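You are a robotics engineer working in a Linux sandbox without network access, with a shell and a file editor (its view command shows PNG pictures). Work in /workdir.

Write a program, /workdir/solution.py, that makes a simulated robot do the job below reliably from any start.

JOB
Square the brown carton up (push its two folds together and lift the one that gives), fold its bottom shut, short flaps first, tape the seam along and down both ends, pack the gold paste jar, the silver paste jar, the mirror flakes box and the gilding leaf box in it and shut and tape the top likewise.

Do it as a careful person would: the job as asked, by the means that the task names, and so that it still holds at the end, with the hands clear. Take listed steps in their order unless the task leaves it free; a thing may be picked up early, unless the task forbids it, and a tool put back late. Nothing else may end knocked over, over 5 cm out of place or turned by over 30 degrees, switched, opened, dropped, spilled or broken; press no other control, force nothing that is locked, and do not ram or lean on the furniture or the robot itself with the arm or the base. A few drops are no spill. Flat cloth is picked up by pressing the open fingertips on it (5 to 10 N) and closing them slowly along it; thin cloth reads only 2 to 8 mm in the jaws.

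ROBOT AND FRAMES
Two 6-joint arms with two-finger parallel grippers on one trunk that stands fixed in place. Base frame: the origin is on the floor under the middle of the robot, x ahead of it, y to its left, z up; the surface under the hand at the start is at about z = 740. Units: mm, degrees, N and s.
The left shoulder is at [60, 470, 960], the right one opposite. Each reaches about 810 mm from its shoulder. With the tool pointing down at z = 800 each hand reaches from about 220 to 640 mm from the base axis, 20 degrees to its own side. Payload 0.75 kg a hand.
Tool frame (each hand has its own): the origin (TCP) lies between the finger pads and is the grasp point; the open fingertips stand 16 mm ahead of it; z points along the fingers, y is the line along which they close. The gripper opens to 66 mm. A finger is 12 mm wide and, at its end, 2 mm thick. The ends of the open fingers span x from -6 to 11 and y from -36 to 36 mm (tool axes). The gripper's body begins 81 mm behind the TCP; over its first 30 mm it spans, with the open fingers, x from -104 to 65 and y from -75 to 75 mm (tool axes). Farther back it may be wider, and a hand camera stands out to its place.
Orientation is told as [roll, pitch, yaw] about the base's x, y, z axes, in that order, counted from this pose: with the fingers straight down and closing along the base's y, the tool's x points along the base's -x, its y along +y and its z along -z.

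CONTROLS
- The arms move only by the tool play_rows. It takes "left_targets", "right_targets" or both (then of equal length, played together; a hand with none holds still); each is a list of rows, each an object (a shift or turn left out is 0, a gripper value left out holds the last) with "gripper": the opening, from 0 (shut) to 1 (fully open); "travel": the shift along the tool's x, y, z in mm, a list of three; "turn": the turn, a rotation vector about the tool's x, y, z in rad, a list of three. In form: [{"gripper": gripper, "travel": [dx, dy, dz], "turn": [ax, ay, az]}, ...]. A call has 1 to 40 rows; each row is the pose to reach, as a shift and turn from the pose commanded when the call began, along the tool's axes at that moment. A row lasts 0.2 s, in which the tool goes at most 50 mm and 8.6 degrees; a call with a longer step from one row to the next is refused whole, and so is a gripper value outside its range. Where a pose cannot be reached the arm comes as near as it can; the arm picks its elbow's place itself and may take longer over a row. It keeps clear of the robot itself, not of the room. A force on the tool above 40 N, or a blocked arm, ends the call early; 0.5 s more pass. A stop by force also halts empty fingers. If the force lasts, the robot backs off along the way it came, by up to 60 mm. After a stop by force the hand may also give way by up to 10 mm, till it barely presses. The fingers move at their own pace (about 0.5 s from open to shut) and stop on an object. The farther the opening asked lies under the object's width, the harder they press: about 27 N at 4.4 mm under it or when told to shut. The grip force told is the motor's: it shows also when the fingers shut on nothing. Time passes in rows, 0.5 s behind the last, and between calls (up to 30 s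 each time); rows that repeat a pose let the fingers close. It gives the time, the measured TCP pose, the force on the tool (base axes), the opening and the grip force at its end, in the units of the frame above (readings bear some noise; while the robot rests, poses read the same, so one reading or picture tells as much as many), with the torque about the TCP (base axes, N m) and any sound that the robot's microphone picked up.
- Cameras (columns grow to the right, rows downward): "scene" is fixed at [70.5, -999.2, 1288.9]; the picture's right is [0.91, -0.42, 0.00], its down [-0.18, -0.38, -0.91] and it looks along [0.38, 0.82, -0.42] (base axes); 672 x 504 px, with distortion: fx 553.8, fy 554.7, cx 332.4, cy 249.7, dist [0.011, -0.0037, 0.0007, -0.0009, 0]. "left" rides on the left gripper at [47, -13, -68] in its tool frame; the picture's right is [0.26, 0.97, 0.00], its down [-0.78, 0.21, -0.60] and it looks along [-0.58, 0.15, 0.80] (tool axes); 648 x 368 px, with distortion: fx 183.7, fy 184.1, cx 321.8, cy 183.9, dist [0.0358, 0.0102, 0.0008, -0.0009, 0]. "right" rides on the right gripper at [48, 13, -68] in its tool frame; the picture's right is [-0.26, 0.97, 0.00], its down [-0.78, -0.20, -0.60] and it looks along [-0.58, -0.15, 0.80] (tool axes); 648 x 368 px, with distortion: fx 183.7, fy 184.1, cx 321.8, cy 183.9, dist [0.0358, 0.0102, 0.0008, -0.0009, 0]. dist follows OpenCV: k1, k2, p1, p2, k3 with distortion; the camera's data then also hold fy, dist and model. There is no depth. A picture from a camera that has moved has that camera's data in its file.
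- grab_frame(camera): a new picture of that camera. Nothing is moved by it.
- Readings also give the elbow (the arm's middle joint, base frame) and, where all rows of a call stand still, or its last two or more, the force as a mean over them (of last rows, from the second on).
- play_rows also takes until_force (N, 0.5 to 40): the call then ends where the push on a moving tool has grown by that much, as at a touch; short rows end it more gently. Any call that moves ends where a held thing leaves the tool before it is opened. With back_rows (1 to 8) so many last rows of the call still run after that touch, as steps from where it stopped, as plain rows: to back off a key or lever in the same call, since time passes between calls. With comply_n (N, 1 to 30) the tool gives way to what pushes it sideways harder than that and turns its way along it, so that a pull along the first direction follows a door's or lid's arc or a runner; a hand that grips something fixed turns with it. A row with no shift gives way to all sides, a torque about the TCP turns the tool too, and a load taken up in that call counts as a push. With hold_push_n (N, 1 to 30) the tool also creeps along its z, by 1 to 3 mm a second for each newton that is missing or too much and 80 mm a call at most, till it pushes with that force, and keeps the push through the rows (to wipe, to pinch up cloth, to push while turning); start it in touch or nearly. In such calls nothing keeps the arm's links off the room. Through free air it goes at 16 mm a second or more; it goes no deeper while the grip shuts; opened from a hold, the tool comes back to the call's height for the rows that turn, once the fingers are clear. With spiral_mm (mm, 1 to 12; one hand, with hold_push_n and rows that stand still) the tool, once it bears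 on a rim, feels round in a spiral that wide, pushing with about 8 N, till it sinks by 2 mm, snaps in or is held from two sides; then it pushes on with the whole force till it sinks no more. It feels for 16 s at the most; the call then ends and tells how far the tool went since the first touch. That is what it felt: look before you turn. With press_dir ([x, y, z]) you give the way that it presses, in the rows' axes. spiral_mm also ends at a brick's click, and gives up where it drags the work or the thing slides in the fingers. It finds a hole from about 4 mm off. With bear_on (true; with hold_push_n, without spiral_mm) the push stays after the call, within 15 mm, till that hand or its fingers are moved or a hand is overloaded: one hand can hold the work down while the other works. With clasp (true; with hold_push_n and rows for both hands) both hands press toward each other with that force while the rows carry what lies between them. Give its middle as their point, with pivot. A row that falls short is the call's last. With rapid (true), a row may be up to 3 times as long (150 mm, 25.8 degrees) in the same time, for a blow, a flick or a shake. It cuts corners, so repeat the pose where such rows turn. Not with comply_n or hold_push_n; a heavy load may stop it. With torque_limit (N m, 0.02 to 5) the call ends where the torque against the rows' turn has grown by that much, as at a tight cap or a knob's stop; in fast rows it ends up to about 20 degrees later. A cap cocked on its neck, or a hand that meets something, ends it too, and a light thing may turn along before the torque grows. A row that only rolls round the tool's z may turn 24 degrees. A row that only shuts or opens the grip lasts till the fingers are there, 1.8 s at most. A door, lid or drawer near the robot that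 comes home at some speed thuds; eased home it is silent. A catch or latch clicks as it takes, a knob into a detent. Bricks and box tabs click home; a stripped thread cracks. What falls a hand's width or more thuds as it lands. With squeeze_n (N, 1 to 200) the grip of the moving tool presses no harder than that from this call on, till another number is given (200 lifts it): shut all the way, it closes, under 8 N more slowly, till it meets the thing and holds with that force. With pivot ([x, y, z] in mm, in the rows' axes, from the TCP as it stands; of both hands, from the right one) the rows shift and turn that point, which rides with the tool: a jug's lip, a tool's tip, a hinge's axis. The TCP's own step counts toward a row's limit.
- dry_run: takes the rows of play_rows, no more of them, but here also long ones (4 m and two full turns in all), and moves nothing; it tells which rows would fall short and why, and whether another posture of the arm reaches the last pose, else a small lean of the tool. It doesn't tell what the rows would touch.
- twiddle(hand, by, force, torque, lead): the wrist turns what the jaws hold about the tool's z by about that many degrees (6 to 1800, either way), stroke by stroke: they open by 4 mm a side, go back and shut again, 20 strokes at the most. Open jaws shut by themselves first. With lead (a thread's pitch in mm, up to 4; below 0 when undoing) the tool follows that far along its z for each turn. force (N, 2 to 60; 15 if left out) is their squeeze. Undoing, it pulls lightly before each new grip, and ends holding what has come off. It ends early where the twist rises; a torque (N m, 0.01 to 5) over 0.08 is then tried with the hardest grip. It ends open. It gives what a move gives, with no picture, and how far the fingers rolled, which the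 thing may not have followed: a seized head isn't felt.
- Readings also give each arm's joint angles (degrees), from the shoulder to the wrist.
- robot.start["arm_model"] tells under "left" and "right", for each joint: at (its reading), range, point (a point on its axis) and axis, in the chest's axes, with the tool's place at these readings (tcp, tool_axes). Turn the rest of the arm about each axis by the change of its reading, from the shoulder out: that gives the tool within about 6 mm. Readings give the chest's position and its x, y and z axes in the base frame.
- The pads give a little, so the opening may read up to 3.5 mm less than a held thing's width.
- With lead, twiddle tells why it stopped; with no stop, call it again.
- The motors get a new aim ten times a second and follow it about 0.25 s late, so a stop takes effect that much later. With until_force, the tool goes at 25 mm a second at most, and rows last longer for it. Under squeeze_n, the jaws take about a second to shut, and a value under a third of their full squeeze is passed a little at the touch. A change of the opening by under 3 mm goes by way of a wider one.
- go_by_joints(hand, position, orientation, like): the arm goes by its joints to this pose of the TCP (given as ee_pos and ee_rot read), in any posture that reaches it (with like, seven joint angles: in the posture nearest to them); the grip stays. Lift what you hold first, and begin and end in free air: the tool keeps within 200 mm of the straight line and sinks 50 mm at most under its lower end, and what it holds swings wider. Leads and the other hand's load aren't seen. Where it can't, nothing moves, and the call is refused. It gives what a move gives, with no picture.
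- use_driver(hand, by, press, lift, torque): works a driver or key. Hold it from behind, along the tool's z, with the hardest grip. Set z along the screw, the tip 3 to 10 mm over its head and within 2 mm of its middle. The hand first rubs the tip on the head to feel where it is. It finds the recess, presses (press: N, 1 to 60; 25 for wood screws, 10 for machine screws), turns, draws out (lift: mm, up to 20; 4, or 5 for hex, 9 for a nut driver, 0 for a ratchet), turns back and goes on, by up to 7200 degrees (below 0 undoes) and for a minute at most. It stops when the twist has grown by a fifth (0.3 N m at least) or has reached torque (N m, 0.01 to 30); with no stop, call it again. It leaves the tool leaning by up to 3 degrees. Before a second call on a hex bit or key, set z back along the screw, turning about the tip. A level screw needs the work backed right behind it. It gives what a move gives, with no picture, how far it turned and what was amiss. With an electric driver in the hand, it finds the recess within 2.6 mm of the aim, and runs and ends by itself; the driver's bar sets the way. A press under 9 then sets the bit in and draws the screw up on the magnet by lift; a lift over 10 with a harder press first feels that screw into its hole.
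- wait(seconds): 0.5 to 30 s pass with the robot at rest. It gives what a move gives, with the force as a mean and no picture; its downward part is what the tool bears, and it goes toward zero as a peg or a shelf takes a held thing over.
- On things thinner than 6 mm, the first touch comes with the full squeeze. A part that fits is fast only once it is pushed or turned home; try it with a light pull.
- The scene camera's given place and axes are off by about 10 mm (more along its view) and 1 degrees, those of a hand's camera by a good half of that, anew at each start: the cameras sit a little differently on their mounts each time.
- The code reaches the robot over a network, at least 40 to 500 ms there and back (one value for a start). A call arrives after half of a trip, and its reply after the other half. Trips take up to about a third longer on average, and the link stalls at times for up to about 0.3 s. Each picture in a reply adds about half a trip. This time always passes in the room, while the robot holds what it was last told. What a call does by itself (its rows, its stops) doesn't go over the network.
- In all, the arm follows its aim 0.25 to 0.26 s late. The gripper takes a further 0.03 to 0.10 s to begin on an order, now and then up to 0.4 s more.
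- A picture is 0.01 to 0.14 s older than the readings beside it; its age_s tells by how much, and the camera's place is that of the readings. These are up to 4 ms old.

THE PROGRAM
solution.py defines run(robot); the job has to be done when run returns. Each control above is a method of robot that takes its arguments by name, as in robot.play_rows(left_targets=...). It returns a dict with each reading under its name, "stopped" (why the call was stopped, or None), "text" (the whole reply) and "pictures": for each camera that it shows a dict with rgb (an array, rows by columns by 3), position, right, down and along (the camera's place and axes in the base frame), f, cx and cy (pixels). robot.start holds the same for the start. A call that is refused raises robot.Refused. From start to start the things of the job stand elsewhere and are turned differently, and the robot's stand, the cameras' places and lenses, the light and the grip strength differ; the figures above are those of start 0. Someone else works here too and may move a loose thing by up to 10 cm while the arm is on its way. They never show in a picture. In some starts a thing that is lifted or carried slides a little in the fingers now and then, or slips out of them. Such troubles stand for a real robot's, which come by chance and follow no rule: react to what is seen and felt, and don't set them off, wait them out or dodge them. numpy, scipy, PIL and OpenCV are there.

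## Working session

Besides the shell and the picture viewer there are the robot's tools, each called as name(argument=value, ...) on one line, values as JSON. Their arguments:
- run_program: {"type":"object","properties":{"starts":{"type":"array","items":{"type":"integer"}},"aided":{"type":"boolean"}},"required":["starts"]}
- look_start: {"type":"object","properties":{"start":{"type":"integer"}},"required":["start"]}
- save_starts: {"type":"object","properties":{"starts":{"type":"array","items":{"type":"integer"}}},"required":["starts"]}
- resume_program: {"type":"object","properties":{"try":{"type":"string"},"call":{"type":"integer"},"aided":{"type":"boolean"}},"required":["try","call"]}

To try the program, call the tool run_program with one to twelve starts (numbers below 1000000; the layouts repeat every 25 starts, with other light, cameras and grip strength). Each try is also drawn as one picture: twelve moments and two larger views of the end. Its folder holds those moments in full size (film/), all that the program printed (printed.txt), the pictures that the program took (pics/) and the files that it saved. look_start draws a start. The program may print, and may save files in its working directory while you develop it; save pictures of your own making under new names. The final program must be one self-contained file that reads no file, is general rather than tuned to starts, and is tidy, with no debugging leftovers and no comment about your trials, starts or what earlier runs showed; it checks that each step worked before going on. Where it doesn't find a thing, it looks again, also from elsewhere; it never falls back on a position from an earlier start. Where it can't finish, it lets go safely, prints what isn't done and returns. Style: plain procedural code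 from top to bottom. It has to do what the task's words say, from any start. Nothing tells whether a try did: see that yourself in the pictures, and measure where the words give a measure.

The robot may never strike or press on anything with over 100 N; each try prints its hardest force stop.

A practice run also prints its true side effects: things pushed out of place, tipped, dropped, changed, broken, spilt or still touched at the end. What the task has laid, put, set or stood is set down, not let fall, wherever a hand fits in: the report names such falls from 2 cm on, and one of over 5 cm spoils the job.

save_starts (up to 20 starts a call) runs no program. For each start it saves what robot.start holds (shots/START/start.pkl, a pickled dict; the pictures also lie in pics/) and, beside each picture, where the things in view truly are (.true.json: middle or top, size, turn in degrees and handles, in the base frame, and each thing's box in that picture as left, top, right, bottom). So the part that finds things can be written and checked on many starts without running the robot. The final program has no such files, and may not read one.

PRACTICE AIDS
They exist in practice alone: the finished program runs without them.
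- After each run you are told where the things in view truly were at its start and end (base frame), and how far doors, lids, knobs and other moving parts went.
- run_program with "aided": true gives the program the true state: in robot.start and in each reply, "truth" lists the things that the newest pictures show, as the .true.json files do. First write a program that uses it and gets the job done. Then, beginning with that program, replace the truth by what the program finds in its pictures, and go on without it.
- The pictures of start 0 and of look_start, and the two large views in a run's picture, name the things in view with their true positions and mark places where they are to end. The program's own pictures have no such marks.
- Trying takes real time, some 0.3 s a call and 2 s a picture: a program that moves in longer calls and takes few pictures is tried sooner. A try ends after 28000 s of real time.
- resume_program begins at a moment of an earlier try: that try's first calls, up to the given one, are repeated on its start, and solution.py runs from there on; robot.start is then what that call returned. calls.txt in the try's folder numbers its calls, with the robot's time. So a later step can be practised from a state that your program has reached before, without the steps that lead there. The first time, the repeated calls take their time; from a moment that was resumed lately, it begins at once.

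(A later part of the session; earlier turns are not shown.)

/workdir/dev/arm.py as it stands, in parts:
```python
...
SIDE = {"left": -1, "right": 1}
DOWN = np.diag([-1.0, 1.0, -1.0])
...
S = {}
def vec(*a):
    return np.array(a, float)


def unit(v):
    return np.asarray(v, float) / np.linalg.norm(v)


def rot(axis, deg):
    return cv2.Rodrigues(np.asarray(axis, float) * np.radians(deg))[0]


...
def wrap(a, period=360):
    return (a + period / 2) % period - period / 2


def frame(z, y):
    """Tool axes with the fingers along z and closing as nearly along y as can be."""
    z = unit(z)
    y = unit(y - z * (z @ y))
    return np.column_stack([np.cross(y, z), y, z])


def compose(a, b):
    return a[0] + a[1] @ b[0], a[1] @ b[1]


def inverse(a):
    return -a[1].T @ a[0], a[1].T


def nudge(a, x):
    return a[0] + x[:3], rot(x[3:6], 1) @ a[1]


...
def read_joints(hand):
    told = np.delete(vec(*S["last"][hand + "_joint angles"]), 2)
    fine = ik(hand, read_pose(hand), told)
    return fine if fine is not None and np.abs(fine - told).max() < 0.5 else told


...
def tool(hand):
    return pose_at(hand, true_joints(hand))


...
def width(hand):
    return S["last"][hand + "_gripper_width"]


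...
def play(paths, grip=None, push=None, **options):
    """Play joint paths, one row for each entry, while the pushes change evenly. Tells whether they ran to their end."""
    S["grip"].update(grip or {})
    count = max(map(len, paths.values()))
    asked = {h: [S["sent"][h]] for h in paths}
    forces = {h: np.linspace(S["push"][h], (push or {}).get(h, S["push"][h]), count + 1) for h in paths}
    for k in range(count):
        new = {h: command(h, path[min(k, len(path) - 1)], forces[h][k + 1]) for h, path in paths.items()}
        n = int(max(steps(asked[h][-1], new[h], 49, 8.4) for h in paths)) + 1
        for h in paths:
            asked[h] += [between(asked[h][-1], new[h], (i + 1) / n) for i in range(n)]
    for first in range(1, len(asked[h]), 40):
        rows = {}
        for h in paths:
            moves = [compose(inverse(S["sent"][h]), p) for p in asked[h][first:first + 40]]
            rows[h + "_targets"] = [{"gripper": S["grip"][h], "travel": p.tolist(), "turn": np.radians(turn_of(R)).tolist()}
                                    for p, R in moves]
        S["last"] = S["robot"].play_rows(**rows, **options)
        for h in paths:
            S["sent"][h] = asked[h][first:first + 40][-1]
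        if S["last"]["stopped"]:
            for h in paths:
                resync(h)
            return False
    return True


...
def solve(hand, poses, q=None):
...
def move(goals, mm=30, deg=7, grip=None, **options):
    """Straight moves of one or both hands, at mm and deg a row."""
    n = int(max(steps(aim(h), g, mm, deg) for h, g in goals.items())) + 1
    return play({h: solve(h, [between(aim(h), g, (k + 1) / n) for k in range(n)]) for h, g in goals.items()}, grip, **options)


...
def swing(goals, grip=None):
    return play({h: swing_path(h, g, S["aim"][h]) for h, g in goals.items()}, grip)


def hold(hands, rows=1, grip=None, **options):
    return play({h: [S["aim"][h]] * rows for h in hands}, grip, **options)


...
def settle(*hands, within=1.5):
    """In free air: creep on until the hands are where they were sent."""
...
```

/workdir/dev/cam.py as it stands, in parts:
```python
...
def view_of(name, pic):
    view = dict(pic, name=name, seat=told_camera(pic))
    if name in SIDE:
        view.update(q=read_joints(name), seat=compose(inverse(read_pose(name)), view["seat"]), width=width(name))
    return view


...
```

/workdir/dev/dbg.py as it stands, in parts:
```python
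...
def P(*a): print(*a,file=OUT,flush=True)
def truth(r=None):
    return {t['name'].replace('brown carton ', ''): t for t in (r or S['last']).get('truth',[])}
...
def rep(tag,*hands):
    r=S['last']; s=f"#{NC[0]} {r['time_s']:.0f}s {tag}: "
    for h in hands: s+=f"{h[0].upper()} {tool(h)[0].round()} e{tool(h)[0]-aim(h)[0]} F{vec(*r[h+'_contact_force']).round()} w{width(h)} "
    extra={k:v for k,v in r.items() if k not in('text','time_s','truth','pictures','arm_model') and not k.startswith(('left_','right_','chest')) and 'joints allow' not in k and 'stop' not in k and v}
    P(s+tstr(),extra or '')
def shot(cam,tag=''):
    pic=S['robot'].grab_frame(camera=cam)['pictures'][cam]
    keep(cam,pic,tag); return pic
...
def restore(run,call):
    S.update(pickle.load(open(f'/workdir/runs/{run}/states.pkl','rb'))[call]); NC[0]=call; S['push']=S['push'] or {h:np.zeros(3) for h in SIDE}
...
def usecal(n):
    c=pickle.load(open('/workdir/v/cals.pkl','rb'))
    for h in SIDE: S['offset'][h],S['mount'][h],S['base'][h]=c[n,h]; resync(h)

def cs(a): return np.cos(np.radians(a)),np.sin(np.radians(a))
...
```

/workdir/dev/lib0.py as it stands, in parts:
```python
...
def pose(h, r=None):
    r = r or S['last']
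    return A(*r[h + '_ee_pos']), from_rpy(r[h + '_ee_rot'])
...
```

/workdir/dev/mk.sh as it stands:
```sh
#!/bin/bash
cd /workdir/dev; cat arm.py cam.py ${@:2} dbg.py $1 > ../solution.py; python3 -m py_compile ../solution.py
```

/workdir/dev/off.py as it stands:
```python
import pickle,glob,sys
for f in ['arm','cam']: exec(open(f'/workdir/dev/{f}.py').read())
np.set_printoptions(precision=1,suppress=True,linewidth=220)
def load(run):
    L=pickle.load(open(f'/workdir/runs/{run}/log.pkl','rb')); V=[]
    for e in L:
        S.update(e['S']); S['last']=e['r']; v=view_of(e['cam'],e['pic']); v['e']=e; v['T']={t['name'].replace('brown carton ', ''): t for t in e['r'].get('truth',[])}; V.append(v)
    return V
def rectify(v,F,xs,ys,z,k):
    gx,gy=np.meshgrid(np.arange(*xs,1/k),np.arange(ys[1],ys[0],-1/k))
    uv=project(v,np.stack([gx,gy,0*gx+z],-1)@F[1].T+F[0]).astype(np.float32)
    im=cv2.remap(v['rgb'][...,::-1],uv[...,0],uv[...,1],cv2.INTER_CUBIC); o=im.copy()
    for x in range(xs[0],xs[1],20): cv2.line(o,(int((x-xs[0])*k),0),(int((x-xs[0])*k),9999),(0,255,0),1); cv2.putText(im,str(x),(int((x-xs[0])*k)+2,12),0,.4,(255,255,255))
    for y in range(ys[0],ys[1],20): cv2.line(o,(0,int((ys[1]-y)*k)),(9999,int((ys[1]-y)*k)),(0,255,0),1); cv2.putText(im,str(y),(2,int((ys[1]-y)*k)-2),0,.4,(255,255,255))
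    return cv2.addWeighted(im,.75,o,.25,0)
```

resume_program(try="013_start7", call=43, aided=true)

```text
start 7: the program ran to its end; ended at 126 s after 34 calls; force stops 1, the hardest at 40 N; side effects: none; picture: runs/015_start7/film.png
truly, at the start (base frame, mm): brown carton middle [355.0, -29.0, 742.0], turned -97.0 degrees; gold paste jar middle [338.0, 167.0, 758.0], turned 19.0 degrees; brown carton inside top [315.0, -24.0, 813.0], turned -97.0 degrees; silver paste jar middle [446.0, 137.0, 758.0], turned -123.0 degrees; mirror flakes box middle [610.0, 169.0, 757.0], turned 85.0 degrees; gilding leaf box middle [431.0, 245.0, 754.0], turned -179.0 degrees; brown carton left wall middle [358.0, 1.0, 748.0], turned to 2.0 degrees (shut 90.0, open 0.0); brown carton left bottom flap middle [281.0, 10.0, 748.0], turned to 0.0 degrees (shut 90.0, open 0.0); brown carton front bottom flap middle [274.0, -19.0, 742.0], turned to 0.0 degrees (shut 90.0, open 0.0); brown carton left top flap middle [435.0, -8.0, 748.0], turned to 0.0 degrees (shut 90.0, open 0.0); brown carton front top flap middle [435.0, -38.0, 742.0], turned to 0.0 degrees (shut 90.0, open 0.0); brown carton back wall middle [338.0, -167.0, 751.0], turned to 178.0 degrees (shut 90.0, open 0.0); brown carton back bottom flap middle [257.0, -158.0, 751.0], turned to 0.0 degrees (shut 90.0, open 0.0); brown carton back top flap middle [419.0, -177.0, 751.0], turned to 0.0 degrees (shut 90.0, open 0.0)
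truly, at the end (base frame, mm): brown carton middle [446.0, -31.0, 742.0], turned -63.0 degrees; gold paste jar middle [519.0, 256.0, 758.0], turned 19.0 degrees; silver paste jar middle [589.0, 261.0, 758.0], turned -123.0 degrees; mirror flakes box middle [610.0, 169.0, 757.0], turned 85.0 degrees; gilding leaf box middle [431.0, 245.0, 754.0], turned -179.0 degrees; brown carton right wall middle [493.0, -123.0, 814.0], turned to 88.8 degrees (shut 90.0, open 0.0); brown carton right bottom flap middle [424.0, -158.0, 813.0], turned to -0.0 degrees (shut 90.0, open 0.0); brown carton right top flap middle [562.0, -87.0, 813.0], turned to -0.0 degrees (shut 90.0, open 0.0); brown carton back wall middle [447.0, -34.0, 885.0], turned to 91.2 degrees (shut 90.0, open 0.0); brown carton back bottom flap middle [375.0, -71.0, 885.0], turned to 0.0 degrees (shut 90.0, open 0.0); brown carton back top flap middle [520.0, 4.0, 885.0], turned to 0.0 degrees (shut 90.0, open 0.0); brown carton left wall middle [400.0, 58.0, 814.0], turned to 88.8 degrees (shut 90.0, open 0.0); brown carton left top flap middle [469.0, 94.0, 814.0], turned to -0.0 degrees (shut 90.0, open 0.0); brown carton front bottom flap middle [374.0, -68.0, 742.0], turned to 0.7 degrees (shut 90.0, open 0.0); brown carton front top flap middle [518.0, 6.0, 742.0], turned to 0.4 degrees (shut 90.0, open 0.0); brown carton left bottom flap middle [331.0, 23.0, 814.0], turned to -0.0 degrees (shut 90.0, open 0.0)
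truly, parts that move: brown carton left wall turns from 90 (shut) to 0 (open) degrees: 2 at the start, 2 to 135.1 on the way, 88.8 at the end; brown carton left bottom flap turns from 90 (shut) to 0 (open) degrees: 0 at the start, 0 to 0 on the way, -0 at the end; brown carton front bottom flap turns from 90 (shut) to 0 (open) degrees: 0 at the start, 0 to 0.7 on the way, 0.7 at the end; brown carton left top flap turns from 90 (shut) to 0 (open) degrees: 0 at the start, 0 to 0 on the way, -0 at the end; brown carton front top flap turns from 90 (shut) to 0 (open) degrees: 0 at the start, 0 to 0.4 on the way, 0.4 at the end; brown carton back wall turns from 90 (shut) to 0 (open) degrees: 178 at the start, 45 to 178 on the way, 91.2 at the end; brown carton back bottom flap turns from 90 (shut) to 0 (open) degrees: 0 at the start, 0 to 0 on the way, 0 at the end; brown carton back top flap turns from 90 (shut) to 0 (open) degrees: 0 at the start, 0 to 0 on the way, 0 at the end
```

```bash
cd /workdir; cut -c1-115 runs/015_start7/out.txt
```

```text
#45 68s a140: R [445. -25. 854.] e[ 7.5 -2.8 10.8] F[ -8. -11.  13.] w10.4 ton[434, -11, 742] y-66 t0 wall 135.0 B:
#46 70s held: R [445. -25. 854.] e[ 7.5 -2.4 10.8] F[ -7. -11.  13.] w10.4 ton[434, -10, 742] y-66 t0 wall 135.0 B:
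#47 72s a110: R [461. -75. 882.] e[-1.6  1.4 -3.1] F[10.  8.  1.] w10.8 ton[437, -22, 742] y-66 t0 wall 114.8 B:r-0
#48 74s a88: R [ 484. -124.  894.] e[0.  1.3 0.6] F[9. 5. 0.] w10.4 ton[437, -22, 742] y-66 t0 wall 91.9 B:r-0,f0,b
#49 76s REST: R [ 501. -163.  926.] e[-0.   0.8 -1.4] F[ 0.  0. -5.] w10.1 ton[438, -22, 742] y-66 t0 wall 86.4 B:r
#54 83s a90: R [ 491. -136.  893.] e[ 3.3 -7.8 -0.2] F[ -4. -14.  14.] w10.4 ton[438, -22, 742] y-66 t0 wall 86.4 B
#57 88s a120: R [457. -62. 874.] e[-2.1  1.5 -0.3] F[-9. -5.  4.] w11.2 ton[438, -22, 742] y-66 t0 wall 121.3 B:r-0
#58 91s a155: R [453. -10. 854.] e[16.7  0.7 42.3] F[ -6. -14.  28.] w10.4 ton[442, 5, 742] y-65 t0 wall 135.1 B:r-
#59 92s held: R [453. -10. 854.] e[16.9  1.1 42.3] F[ -6. -13.  28.] w10.4 ton[442, 5, 742] y-65 t0 wall 135.1 B:r-
#60 96s a110: R [467. -82. 882.] e[-1.4  2.2 -3. ] F[ 9.  9. -0.] w10.8 ton[444, -28, 742] y-66 t0 wall 114.7 B:l0,
#61 97s a88: R [ 490. -131.  894.] e[0.3 0.9 0.8] F[12.  7. -0.] w10.4 ton[444, -28, 742] y-66 t0 wall 91.4 B:r-0,f
#62 100s REST: R [ 508. -170.  927.] e[ 0.6  0.1 -0.8] F[-1. -0. -5.] w10.1 ton[444, -28, 742] y-66 t0 wall 89.5 B:
#67 107s a90: R [ 496. -136.  897.] e[ 1.8 -2.5  3.4] F[ 7. -7. 17.] w10.8 ton[444, -28, 742] y-66 t0 wall 86.0 B:l
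#70 112s a120: R [464. -68. 875.] e[-1.4  1.   0.2] F[-8. -4.  4.] w10.8 ton[447, -37, 742] y-66 t0 wall 123.4 B:r-
#71 STOPPED stopped in row 13 (right hand): the force on the tool passed its limit at 40 N (the readings are from a
#72 116s a170: R [461.  -8. 857.] e[-0.  0. -0.] F[-1. -0. -1.] w10.4 ton[454, 7, 742] y-64 t0 wall 135.0 B:r-0,f0,
#73 118s held: R [461.  -8. 857.] e[0.1 0.  0.2] F[-2. -1. -1.] w10.4 ton[454, 7, 742] y-64 t0 wall 134.9 B:r-0,f0,
#74 122s a110: R [472. -88. 884.] e[-2.1  1.3 -1. ] F[4. 5. 1.] w10.8 ton[446, -31, 742] y-63 t0 wall 112.7 B:l-0,r
#75 124s a88: R [ 496. -138.  894.] e[ 0.3 -0.   1. ] F[ 9.  5. -0.] w10.4 ton[446, -31, 742] y-63 t0 wall 89.4 B:l
#76 126s REST: R [ 513. -176.  927.] e[ 0.4  0.2 -0.7] F[-2. -0. -4.] w10.1 ton[446, -31, 742] y-63 t0 wall 88.8 B:
real 56
```

```bash
cd /workdir
cat >> dev/dbg.py <<'E'

def cpose():
    """true pose of the squared carton: centre, axes u (length), v (to top), w (front->back)"""
    T=truth(); a=90
    for n,f in(('left wall',0),('right wall',0),('back wall',1)):
        if n in T: a=180-T[n]['now'] if f else T[n]['now']
    c,s=cs(a); A=[];B=[]
    mid={'left':vec(-100-1.7*s,0,1.7*c),'right':vec(100+1.7*s,0,-1.7*c),'front':vec(-70*c,0,-70*s-1.7),'back':vec(70*c,0,70*s+1.7)}
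    nrm={'left':vec(s,0,-c),'right':vec(-s,0,c),'front':Z,'back':-Z}
    for w,m in mid.items():
        n='brown carton' if w=='front' else w+' wall'
        if n in T: A.append(m);B.append(T[n]['centre'])
        for e,k in(('top',1),('bottom',-1)):
            n=f'{w} {e} flap'
            if n in T: A.append(m+Y*k*(45.5 if w in('front','back') else 41.6)); B.append(T[n]['pivot'])
    A=np.array(A);B=np.array(B); R=Rot.align_vectors(B-B.mean(0),A-A.mean(0))[0].as_matrix()
    return B.mean(0)-R@A.mean(0),R
def crep():
    p,R=cpose(); P('   carton',p,'u',(R[:,0]*100).round(),'v',(R[:,1]*100).round())
def quarter(C,sign,to,yaw,z):
    """turn about u by sign*90"""
    B=('left','right'); p,R=C; u=R[:,0]; m=rot(u,-sign*45)@Z; c,s=cs(35); G={}
    for h in B:
        d=-SIDE[h]*u; z_=d*c-m*s; x_=-m*c-d*s; Rh=np.column_stack([x_,np.cross(z_,x_),z_])
        G[h]=compose(inverse(C),(p-d*103.4-Rh@vec(-6,0,16),Rh))
    at=lambda C,gap,up=0:{h:nudge(compose(C,G[h]),np.r_[SIDE[h]*gap*C[1][:,0]+up*Z,0,0,0]) for h in B}
    swing(at(C,40,90),{h:1 for h in B}); move(at(C,15)); settle(*B); P(S['aim'])
    move(at(C,0),mm=4,push={h:-6*SIDE[h]*u for h in B}); rep('clasp',*B)
    d=wrap(yaw-np.degrees(np.arctan2(u[1],u[0])))
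    path=[]
    for t in np.linspace(0,1,25)[1:]:
        k=np.clip((t-.12)/.76,0,1); q=p+(vec(*to,z)-p)*k; q[2]+=(165-q[2])*min(1,np.sin(np.pi*t)*1.3)
        path.append((q,rot(Z,d*k)@rot(u,sign*90*k)@R))
    E=path[-1]
    play({h:solve(h,[at(c,0)[h] for c in path]) for h in B},push={h:-6*SIDE[h]*E[1][:,0] for h in B}); rep('turned',*B); P(S['aim']); crep()
    move(at(E,25),mm=6,push={h:0*Z for h in B}); move(at(E,60,150)); rep('free'); crep()
E
cat > dev/e11.py <<'E'
def experiment():
    restore('015_start7',49)
    B=('left','right'); crep()
    quarter(cpose(),-1,(400,-60),-60,740+117); shot('scene')
E
dev/mk.sh e11.py
```

```text
(no output)
```

resume_program(try="015_start7", call=49, aided=true)

```text
start 7: the program ran to its end; ended at 83 s after 1 calls; force stops 0; side effects: none; picture: runs/016_start7/film.png
truly, at the start (base frame, mm): brown carton middle [355.0, -29.0, 742.0], turned -97.0 degrees; gold paste jar middle [338.0, 167.0, 758.0], turned 19.0 degrees; brown carton inside top [315.0, -24.0, 813.0], turned -97.0 degrees; silver paste jar middle [446.0, 137.0, 758.0], turned -123.0 degrees; mirror flakes box middle [610.0, 169.0, 757.0], turned 85.0 degrees; gilding leaf box middle [431.0, 245.0, 754.0], turned -179.0 degrees; brown carton left wall middle [358.0, 1.0, 748.0], turned to 2.0 degrees (shut 90.0, open 0.0); brown carton left bottom flap middle [281.0, 10.0, 748.0], turned to 0.0 degrees (shut 90.0, open 0.0); brown carton front bottom flap middle [274.0, -19.0, 742.0], turned to 0.0 degrees (shut 90.0, open 0.0); brown carton left top flap middle [435.0, -8.0, 748.0], turned to 0.0 degrees (shut 90.0, open 0.0); brown carton front top flap middle [435.0, -38.0, 742.0], turned to 0.0 degrees (shut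 90.0, open 0.0); brown carton back wall middle [338.0, -167.0, 751.0], turned to 178.0 degrees (shut 90.0, open 0.0); brown carton back bottom flap middle [257.0, -158.0, 751.0], turned to 0.0 degrees (shut 90.0, open 0.0); brown carton back top flap middle [419.0, -177.0, 751.0], turned to 0.0 degrees (shut 90.0, open 0.0)
truly, at the end (base frame, mm): brown carton middle [438.0, -22.0, 742.0], turned -66.0 degrees; gold paste jar middle [519.0, 256.0, 758.0], turned 19.0 degrees; silver paste jar middle [589.0, 261.0, 758.0], turned -123.0 degrees; mirror flakes box middle [610.0, 169.0, 757.0], turned 85.0 degrees; gilding leaf box middle [431.0, 245.0, 754.0], turned -179.0 degrees; brown carton right wall middle [481.0, -119.0, 813.0], turned to 86.4 degrees (shut 90.0, open 0.0); brown carton left wall middle [397.0, 67.0, 814.0], turned to 86.4 degrees (shut 90.0, open 0.0); brown carton left bottom flap middle [327.0, 35.0, 814.0], turned to 0.0 degrees (shut 90.0, open 0.0); brown carton right bottom flap middle [411.0, -151.0, 813.0], turned to -0.0 degrees (shut 90.0, open 0.0); brown carton right top flap middle [552.0, -87.0, 813.0], turned to -0.0 degrees (shut 90.0, open 0.0); brown carton left top flap middle [468.0, 99.0, 814.0], turned to 0.0 degrees (shut 90.0, open 0.0); brown carton back wall middle [441.0, -30.0, 885.0], turned to 93.6 degrees (shut 90.0, open 0.0); brown carton back bottom flap middle [367.0, -64.0, 885.0], turned to 0.0 degrees (shut 90.0, open 0.0); brown carton back top flap middle [515.0, 3.0, 885.0], turned to 0.0 degrees (shut 90.0, open 0.0); brown carton front bottom flap middle [363.0, -56.0, 742.0], turned to 0.2 degrees (shut 90.0, open 0.0); brown carton front top flap middle [512.0, 11.0, 742.0], turned to 0.1 degrees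 (shut 90.0, open 0.0)
truly, parts that move: brown carton left wall turns from 90 (shut) to 0 (open) degrees: 2 at the start, 2 to 135 on the way, 86.4 at the end; brown carton left bottom flap turns from 90 (shut) to 0 (open) degrees: 0 at the start, 0 to 0 on the way, 0 at the end; brown carton front bottom flap turns from 90 (shut) to 0 (open) degrees: 0 at the start, 0 to 0.2 on the way, 0.2 at the end; brown carton left top flap turns from 90 (shut) to 0 (open) degrees: 0 at the start, 0 to 0 on the way, 0 at the end; brown carton front top flap turns from 90 (shut) to 0 (open) degrees: 0 at the start, 0 to 0.1 on the way, 0.1 at the end; brown carton back wall turns from 90 (shut) to 0 (open) degrees: 178 at the start, 45 to 178 on the way, 93.6 at the end; brown carton back bottom flap turns from 90 (shut) to 0 (open) degrees: 0 at the start, 0 to 0 on the way, 0 at the end; brown carton back top flap turns from 90 (shut) to 0 (open) degrees: 0 at the start, 0 to 0 on the way, 0 at the end
EXC
```

```bash
cd /workdir; cut -c1-215 runs/016_start7/out.txt
```

```text
   carton [439.2 -26.1 813.5] u [ 41. -91.  -0.] v [91. 41. -0.]
Traceback (most recent call last):
  File "solution.py", line 366, in run
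    try: experiment()
         ~~~~~~~~~~^^
  File "solution.py", line 425, in experiment
    quarter(cpose(),-1,(400,-60),-60,740+117); shot('scene')
    ~~~~~~~^^^^^^^^^^^^^^^^^^^^^^^^^^^^^^^^^^
  File "solution.py", line 412, in quarter
    swing(at(C,40,90),{h:1 for h in B}); move(at(C,15)); settle(*B); P(S['aim'])
                                         ~~~~^^^^^^^^^^
  File "solution.py", line 232, in move
    return play({h: solve(h, [between(aim(h), g, (k + 1) / n) for k in range(n)]) for h, g in goals.items()}, grip, **options)
                    ~~~~~^^^^^^^^^^^^^^^^^^^^^^^^^^^^^^^^^^^^^^^^^^^^^^^^^^^^^^^^
  File "solution.py", line 224, in solve
    raise Trouble(f"the {hand} hand can't reach {np.round(pose[0])} {q}")
<run_path>.Trouble: the right hand can't reach [ 500. -167.  884.] [  16.    37.7   94.1   82.4   61.6 -176.7]

real 4
```

```bash
cd /workdir; cat > dev/e12.py <<'E'
def experiment():
    usecal(7)
    seat=nudge(view_of('right',S['robot'].start['pictures']['right'])['seat'],S['mount']['right'])
    z=unit([.6,-.8,0]); p=vec(400,0,900); c=p-60*z
    RR=rot(Z,40)@rot(Y,20)@DOWN
    swing({'right':(c+250*Z-RR@seat[0],RR)})
    for k,(roll,g) in enumerate(((0,1),(0,0),(90,0),(-90,0),(45,1))):
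        R=frame(z,np.cross(Z,z))@rot(Z,roll)
        swing({'left':(p,R)},{'left':g}); hold(['left'],2); shot('right',str(k)); shot('scene',str(k))
E
dev/mk.sh e12.py
```

```text
(no output)
```

run_program(starts=[7], aided=true)

```text
start 7: the program ran to its end; ended at 2 s after 2 calls; force stops 0; side effects: none; picture: runs/017_start7/film.png
truly, at the start (base frame, mm): brown carton middle [355.0, -29.0, 742.0], turned -97.0 degrees; gold paste jar middle [338.0, 167.0, 758.0], turned 19.0 degrees; brown carton inside top [315.0, -24.0, 813.0], turned -97.0 degrees; silver paste jar middle [446.0, 137.0, 758.0], turned -123.0 degrees; mirror flakes box middle [610.0, 169.0, 757.0], turned 85.0 degrees; gilding leaf box middle [431.0, 245.0, 754.0], turned -179.0 degrees; brown carton left wall middle [358.0, 1.0, 748.0], turned to 2.0 degrees (shut 90.0, open 0.0); brown carton left bottom flap middle [281.0, 10.0, 748.0], turned to 0.0 degrees (shut 90.0, open 0.0); brown carton front bottom flap middle [274.0, -19.0, 742.0], turned to 0.0 degrees (shut 90.0, open 0.0); brown carton left top flap middle [435.0, -8.0, 748.0], turned to 0.0 degrees (shut 90.0, open 0.0); brown carton front top flap middle [435.0, -38.0, 742.0], turned to 0.0 degrees (shut 90.0, open 0.0); brown carton back wall middle [338.0, -167.0, 751.0], turned to 178.0 degrees (shut 90.0, open 0.0); brown carton back bottom flap middle [257.0, -158.0, 751.0], turned to 0.0 degrees (shut 90.0, open 0.0); brown carton back top flap middle [419.0, -177.0, 751.0], turned to 0.0 degrees (shut 90.0, open 0.0)
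truly, at the end (base frame, mm): brown carton middle [355.0, -29.0, 742.0], turned -97.0 degrees; gold paste jar middle [338.0, 167.0, 758.0], turned 19.0 degrees; brown carton inside top [315.0, -24.0, 813.0], turned -97.0 degrees; silver paste jar middle [446.0, 137.0, 758.0], turned -123.0 degrees; mirror flakes box middle [610.0, 169.0, 757.0], turned 85.0 degrees; gilding leaf box middle [431.0, 245.0, 754.0], turned -179.0 degrees; brown carton left wall middle [358.0, 1.0, 748.0], turned to 2.0 degrees (shut 90.0, open 0.0); brown carton left bottom flap middle [281.0, 10.0, 748.0], turned to 0.0 degrees (shut 90.0, open 0.0); brown carton left top flap middle [435.0, -8.0, 748.0], turned to 0.0 degrees (shut 90.0, open 0.0); brown carton front bottom flap middle [274.0, -19.0, 742.0], turned to 0.0 degrees (shut 90.0, open 0.0); brown carton front top flap middle [435.0, -38.0, 742.0], turned to 0.0 degrees (shut 90.0, open 0.0); brown carton back wall middle [338.0, -167.0, 751.0], turned to 178.0 degrees (shut 90.0, open 0.0); brown carton back bottom flap middle [257.0, -158.0, 751.0], turned to 0.0 degrees (shut 90.0, open 0.0); brown carton back top flap middle [419.0, -177.0, 751.0], turned to 0.0 degrees (shut 90.0, open 0.0)
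truly, parts that move: brown carton left wall turns from 90 (shut) to 0 (open) degrees: 2 at the start, 2 to 2 on the way, 2 at the end; brown carton left bottom flap turns from 90 (shut) to 0 (open) degrees: 0 at the start, 0 to 0 on the way, 0 at the end; brown carton front bottom flap turns from 90 (shut) to 0 (open) degrees: 0 at the start, 0 to 0 on the way, 0 at the end; brown carton left top flap turns from 90 (shut) to 0 (open) degrees: 0 at the start, 0 to 0 on the way, 0 at the end; brown carton front top flap turns from 90 (shut) to 0 (open) degrees: 0 at the start, 0 to 0 on the way, 0 at the end; brown carton back wall turns from 90 (shut) to 0 (open) degrees: 178 at the start, 178 to 178 on the way, 178 at the end; brown carton back bottom flap turns from 90 (shut) to 0 (open) degrees: 0 at the start, 0 to 0 on the way, 0 at the end; brown carton back top flap turns from 90 (shut) to 0 (open) degrees: 0 at the start, 0 to 0 on the way, 0 at the end
EXC
```

```bash
cd /workdir; cat runs/017_start7/out.txt; cat > dev/a10.py <<'E'
exec(open('/workdir/dev/off.py').read())
V=[v for v in load('017_start7') if v['name']=='right']; ims=[]
for v,k in zip(V[:4],range(4)):
    S['last']=v['e']['r']; p,R=tool('left')
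    A=np.column_stack([R[:,2],R[:,1] if k<2 else R[:,0],Z])
    im=rectify(v,(p,A),(-240,40),(-120,120),0,2.6); ims.append((255*(im/255.)**.55).astype(np.uint8))
cv2.imwrite('/workdir/v/a.png',np.vstack([np.hstack(ims[:2]),np.hstack(ims[2:])]))
E
python3 dev/a10.py
```

```text
Traceback (most recent call last):
  File "solution.py", line 366, in run
    try: experiment()
         ~~~~~~~~~~^^
  File "solution.py", line 427, in experiment
    swing({'right':(c+250*Z-RR@seat[0],RR)})
    ~~~~~^^^^^^^^^^^^^^^^^^^^^^^^^^^^^^^^^^^
  File "solution.py", line 252, in swing
    return play({h: swing_path(h, g, S["aim"][h]) for h, g in goals.items()}, grip)
                    ~~~~~~~~~~^^^^^^^^^^^^^^^^^^^
  File "solution.py", line 239, in swing_path
    raise Trouble(f"the {hand} hand can't reach {np.round(goal[0])}")
<run_path>.Trouble: the right hand can't reach [ 384.   54. 1073.]

real 1Traceback (most recent call last):
  File "/workdir/dev/a10.py", line 7, in <module>
    cv2.imwrite('/workdir/v/a.png',np.vstack([np.hstack(ims[:2]),np.hstack(ims[2:])]))
                                              ~~~~~~~~~^^^^^^^^^
    return _nx.concatenate(arrs, 1, dtype=dtype, casting=casting)
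           ~~~~~~~~~~~~~~~^^^^^^^^^^^^^^^^^^^^^^^^^^^^^^^^^^^^^^^
ValueError: need at least one array to concatenate
```

View /workdir/v/a.png

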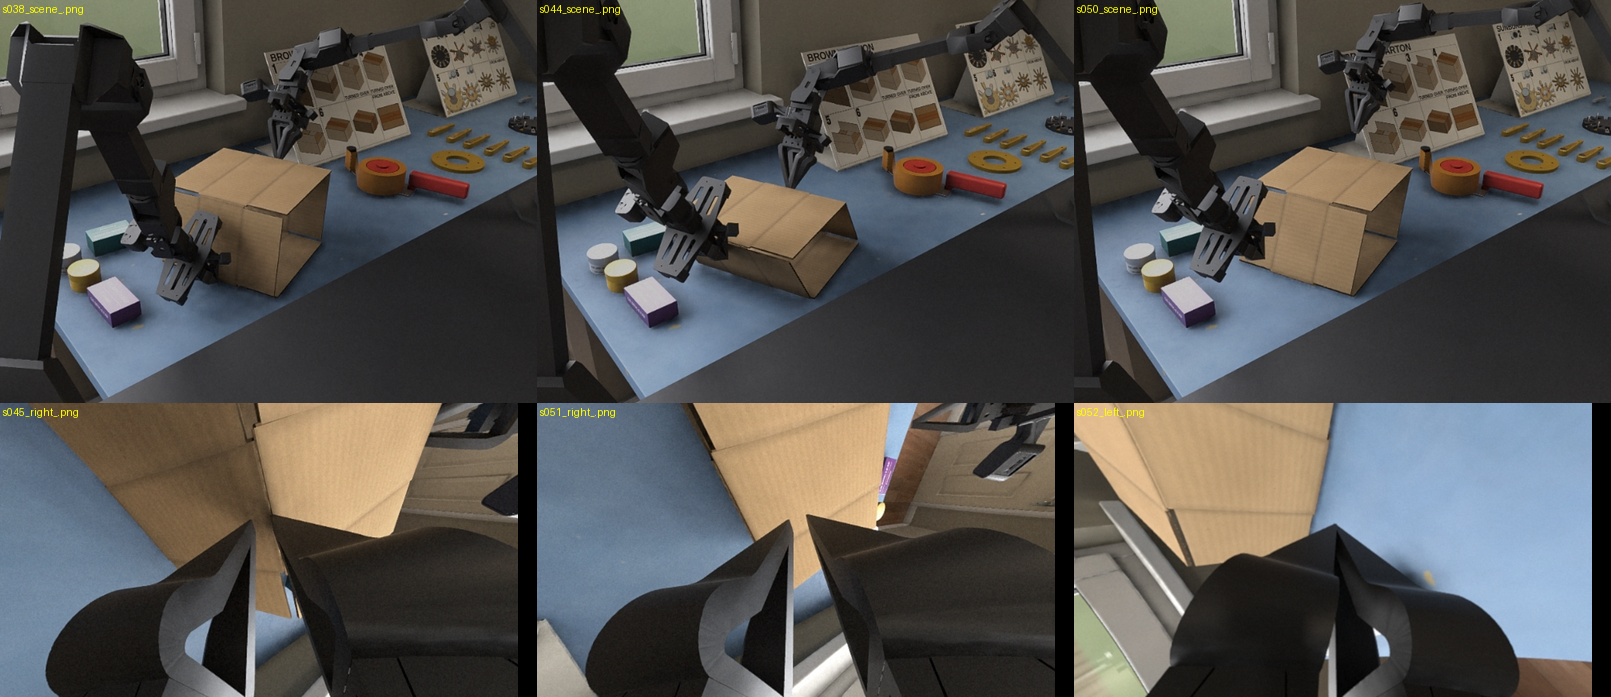

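```bash
cd /workdir; cat > dev/mock.py <<'E'
"""mock.py START | RUN CALL : kinematic dry run of solution.py"""
import sys,os,pickle,re,numpy as np
os.makedirs('/tmp/mock',exist_ok=True); os.chdir('/tmp/mock')
src=open('/workdir/solution.py').read(); G={}; exec(compile(src,'/workdir/solution.py','exec'),G)
m=re.search(r"\n    restore\('(\w+)',(\d+)\)",src)
n=int(m[1].split('start')[1]) if m else int(sys.argv[1]) if len(sys.argv)>1 else 7
st=pickle.load(open(f'/workdir/shots/{n%25}/start.pkl','rb'))
if m:
    R=pickle.load(open(f'/workdir/runs/{m[1]}/reads.pkl','rb')); st.update(R[max(k for k in R if k<=int(m[2]))])
S=G['S']; Rot=G['Rot']; seen={}
class M:
    start=st; Refused=RuntimeError
    def __init__(s): s.r=dict(st); s.r['stopped']=None
    def put(s,h,pose):
        q=G['ik'](h,pose,np.delete(s.r[h+'_joint angles'],2))
        if q is None: print('  unreachable command',h,pose[0].round()); return
        d=np.abs(q-np.delete(s.r[h+'_joint angles'],2)).max()
        if d>20 and seen.setdefault((G['NC'][0],h),0)==0: seen[G['NC'][0],h]=1; print(f"  call {G['NC'][0]+1} {h} joint jump {d:.0f}",q.round())
        s.r[h+'_joint angles']=list(np.insert(q,2,0))
    def done(s):
        r=dict(s.r)
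        for h in S['aim']:
            q=S['aim'][h]-S['offset'][h]; p,R=G['fk'](h,q); r[h+'_joint angles']=list(np.insert(q,2,0))
            r[h+'_ee_pos']=list(p); r[h+'_ee_rot']=list(Rot.from_matrix(R@G['DOWN']).as_euler('xyz',degrees=True))
        return r
    def play_rows(s,**k):
        for h in G['SIDE']:
            for row in k.get(h+'_targets',[]):
                s.put(h,G['compose'](S['sent'][h],(np.array(row['travel']),G['rot'](np.degrees(row['turn']),1)))); s.r[h+'_gripper_width']=66*row['gripper']
        s.r['time_s']+=.8+.2*max(len(k.get(h+'_targets',[])) for h in G['SIDE']); return s.done()
    def go_by_joints(s,**k): return s.done()
    def wait(s,**k): return s.done()
    def grab_frame(s,camera): return {'pictures':{camera:st['pictures'][camera]}}
G['run'](M()); o=open('out.txt').read()
print(o[o.index('Traceback'):][-700:] if 'Traceback' in o else 'mock ok')
E
cat > dev/mk.sh <<'E'
#!/bin/bash
cd /workdir/dev; cat arm.py cam.py ${@:2} dbg.py $1 > ../solution.py; python3 mock.py
E
sed -i 's/z=unit(\[.6,-.8,0\]); p=vec(400,0,900)/z=unit([.3,-.9,0]); p=vec(400,-100,900)/' dev/e12.py; dev/mk.sh e12.py
```

```text
EXC
Traceback (most recent call last):
  File "/workdir/solution.py", line 366, in run
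    try: experiment()
         ~~~~~~~~~~^^
  File "/workdir/solution.py", line 427, in experiment
    swing({'right':(c+250*Z-RR@seat[0],RR)})
    ~~~~~^^^^^^^^^^^^^^^^^^^^^^^^^^^^^^^^^^^
  File "/workdir/solution.py", line 252, in swing
    return play({h: swing_path(h, g, S["aim"][h]) for h, g in goals.items()}, grip)
                    ~~~~~~~~~~^^^^^^^^^^^^^^^^^^^
  File "/workdir/solution.py", line 239, in swing_path
    raise Trouble(f"the {hand} hand can't reach {np.round(goal[0])}")
Trouble: the right hand can't reach [ 401.  -37. 1073.]

real 0
```

```bash
cd /workdir; sed -i 's/rot(Z,40)@rot(Y,20)/rot(Z,50)@rot(Y,-5)/' dev/e12.py; dev/mk.sh e12.py
```

```text
EXC
Traceback (most recent call last):
  File "/workdir/solution.py", line 366, in run
    try: experiment()
         ~~~~~~~~~~^^
  File "/workdir/solution.py", line 427, in experiment
    swing({'right':(c+250*Z-RR@seat[0],RR)})
    ~~~~~^^^^^^^^^^^^^^^^^^^^^^^^^^^^^^^^^^^
  File "/workdir/solution.py", line 252, in swing
    return play({h: swing_path(h, g, S["aim"][h]) for h, g in goals.items()}, grip)
                    ~~~~~~~~~~^^^^^^^^^^^^^^^^^^^
  File "/workdir/solution.py", line 239, in swing_path
    raise Trouble(f"the {hand} hand can't reach {np.round(goal[0])}")
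Trouble: the right hand can't reach [ 419.  -10. 1088.]

real 0
```

```bash
cd /workdir; sed -i 's/rot(Z,50)@rot(Y,-5)/rot(Z,20)@rot(Y,12)/; s/p=vec(400,-100,900)/p=vec(360,-210,890)/; s/c+250\*Z/c+230*Z/' dev/e12.py; dev/mk.sh e12.py
```

```text
mock ok
```

run_program(starts=[7], aided=true)

```text
start 7: the program ran to its end; ended at 39 s after 23 calls; force stops 0; side effects: none; picture: runs/018_start7/film.png
truly, at the start (base frame, mm): brown carton middle [355.0, -29.0, 742.0], turned -97.0 degrees; gold paste jar middle [338.0, 167.0, 758.0], turned 19.0 degrees; brown carton inside top [315.0, -24.0, 813.0], turned -97.0 degrees; silver paste jar middle [446.0, 137.0, 758.0], turned -123.0 degrees; mirror flakes box middle [610.0, 169.0, 757.0], turned 85.0 degrees; gilding leaf box middle [431.0, 245.0, 754.0], turned -179.0 degrees; brown carton left wall middle [358.0, 1.0, 748.0], turned to 2.0 degrees (shut 90.0, open 0.0); brown carton left bottom flap middle [281.0, 10.0, 748.0], turned to 0.0 degrees (shut 90.0, open 0.0); brown carton front bottom flap middle [274.0, -19.0, 742.0], turned to 0.0 degrees (shut 90.0, open 0.0); brown carton left top flap middle [435.0, -8.0, 748.0], turned to 0.0 degrees (shut 90.0, open 0.0); brown carton front top flap middle [435.0, -38.0, 742.0], turned to 0.0 degrees (shut 90.0, open 0.0); brown carton back wall middle [338.0, -167.0, 751.0], turned to 178.0 degrees (shut 90.0, open 0.0); brown carton back bottom flap middle [257.0, -158.0, 751.0], turned to 0.0 degrees (shut 90.0, open 0.0); brown carton back top flap middle [419.0, -177.0, 751.0], turned to 0.0 degrees (shut 90.0, open 0.0)
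truly, at the end (base frame, mm): brown carton middle [355.0, -29.0, 742.0], turned -97.0 degrees; gold paste jar middle [338.0, 167.0, 758.0], turned 19.0 degrees; brown carton inside top [315.0, -24.0, 813.0], turned -97.0 degrees; silver paste jar middle [446.0, 137.0, 758.0], turned -123.0 degrees; mirror flakes box middle [610.0, 169.0, 757.0], turned 85.0 degrees; gilding leaf box middle [431.0, 245.0, 754.0], turned -179.0 degrees; brown carton back wall middle [338.0, -167.0, 751.0], turned to 178.0 degrees (shut 90.0, open 0.0); brown carton back top flap middle [419.0, -177.0, 751.0], turned to 0.0 degrees (shut 90.0, open 0.0); brown carton back bottom flap middle [257.0, -158.0, 751.0], turned to 0.0 degrees (shut 90.0, open 0.0); brown carton front top flap middle [435.0, -38.0, 742.0], turned to 0.0 degrees (shut 90.0, open 0.0); brown carton left wall middle [358.0, 1.0, 748.0], turned to 2.0 degrees (shut 90.0, open 0.0); brown carton front bottom flap middle [274.0, -19.0, 742.0], turned to 0.0 degrees (shut 90.0, open 0.0); brown carton left top flap middle [435.0, -8.0, 748.0], turned to 0.0 degrees (shut 90.0, open 0.0); brown carton left bottom flap middle [281.0, 10.0, 748.0], turned to 0.0 degrees (shut 90.0, open 0.0); red tape gun middle [428.0, -451.0, 769.0], turned 19.0 degrees
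truly, parts that move: brown carton left wall turns from 90 (shut) to 0 (open) degrees: 2 at the start, 2 to 2 on the way, 2 at the end; brown carton left bottom flap turns from 90 (shut) to 0 (open) degrees: 0 at the start, 0 to 0 on the way, 0 at the end; brown carton front bottom flap turns from 90 (shut) to 0 (open) degrees: 0 at the start, 0 to 0 on the way, 0 at the end; brown carton left top flap turns from 90 (shut) to 0 (open) degrees: 0 at the start, 0 to 0 on the way, 0 at the end; brown carton front top flap turns from 90 (shut) to 0 (open) degrees: 0 at the start, 0 to 0 on the way, 0 at the end; brown carton back wall turns from 90 (shut) to 0 (open) degrees: 178 at the start, 178 to 178 on the way, 178 at the end; brown carton back bottom flap turns from 90 (shut) to 0 (open) degrees: 0 at the start, 0 to 0 on the way, 0 at the end; brown carton back top flap turns from 90 (shut) to 0 (open) degrees: 0 at the start, 0 to 0 on the way, 0 at the end
```

```bash
cd /workdir; cat runs/018_start7/out.txt; sed -i s/017/018/ dev/a10.py; python3 dev/a10.py
```

```text
real 35
```

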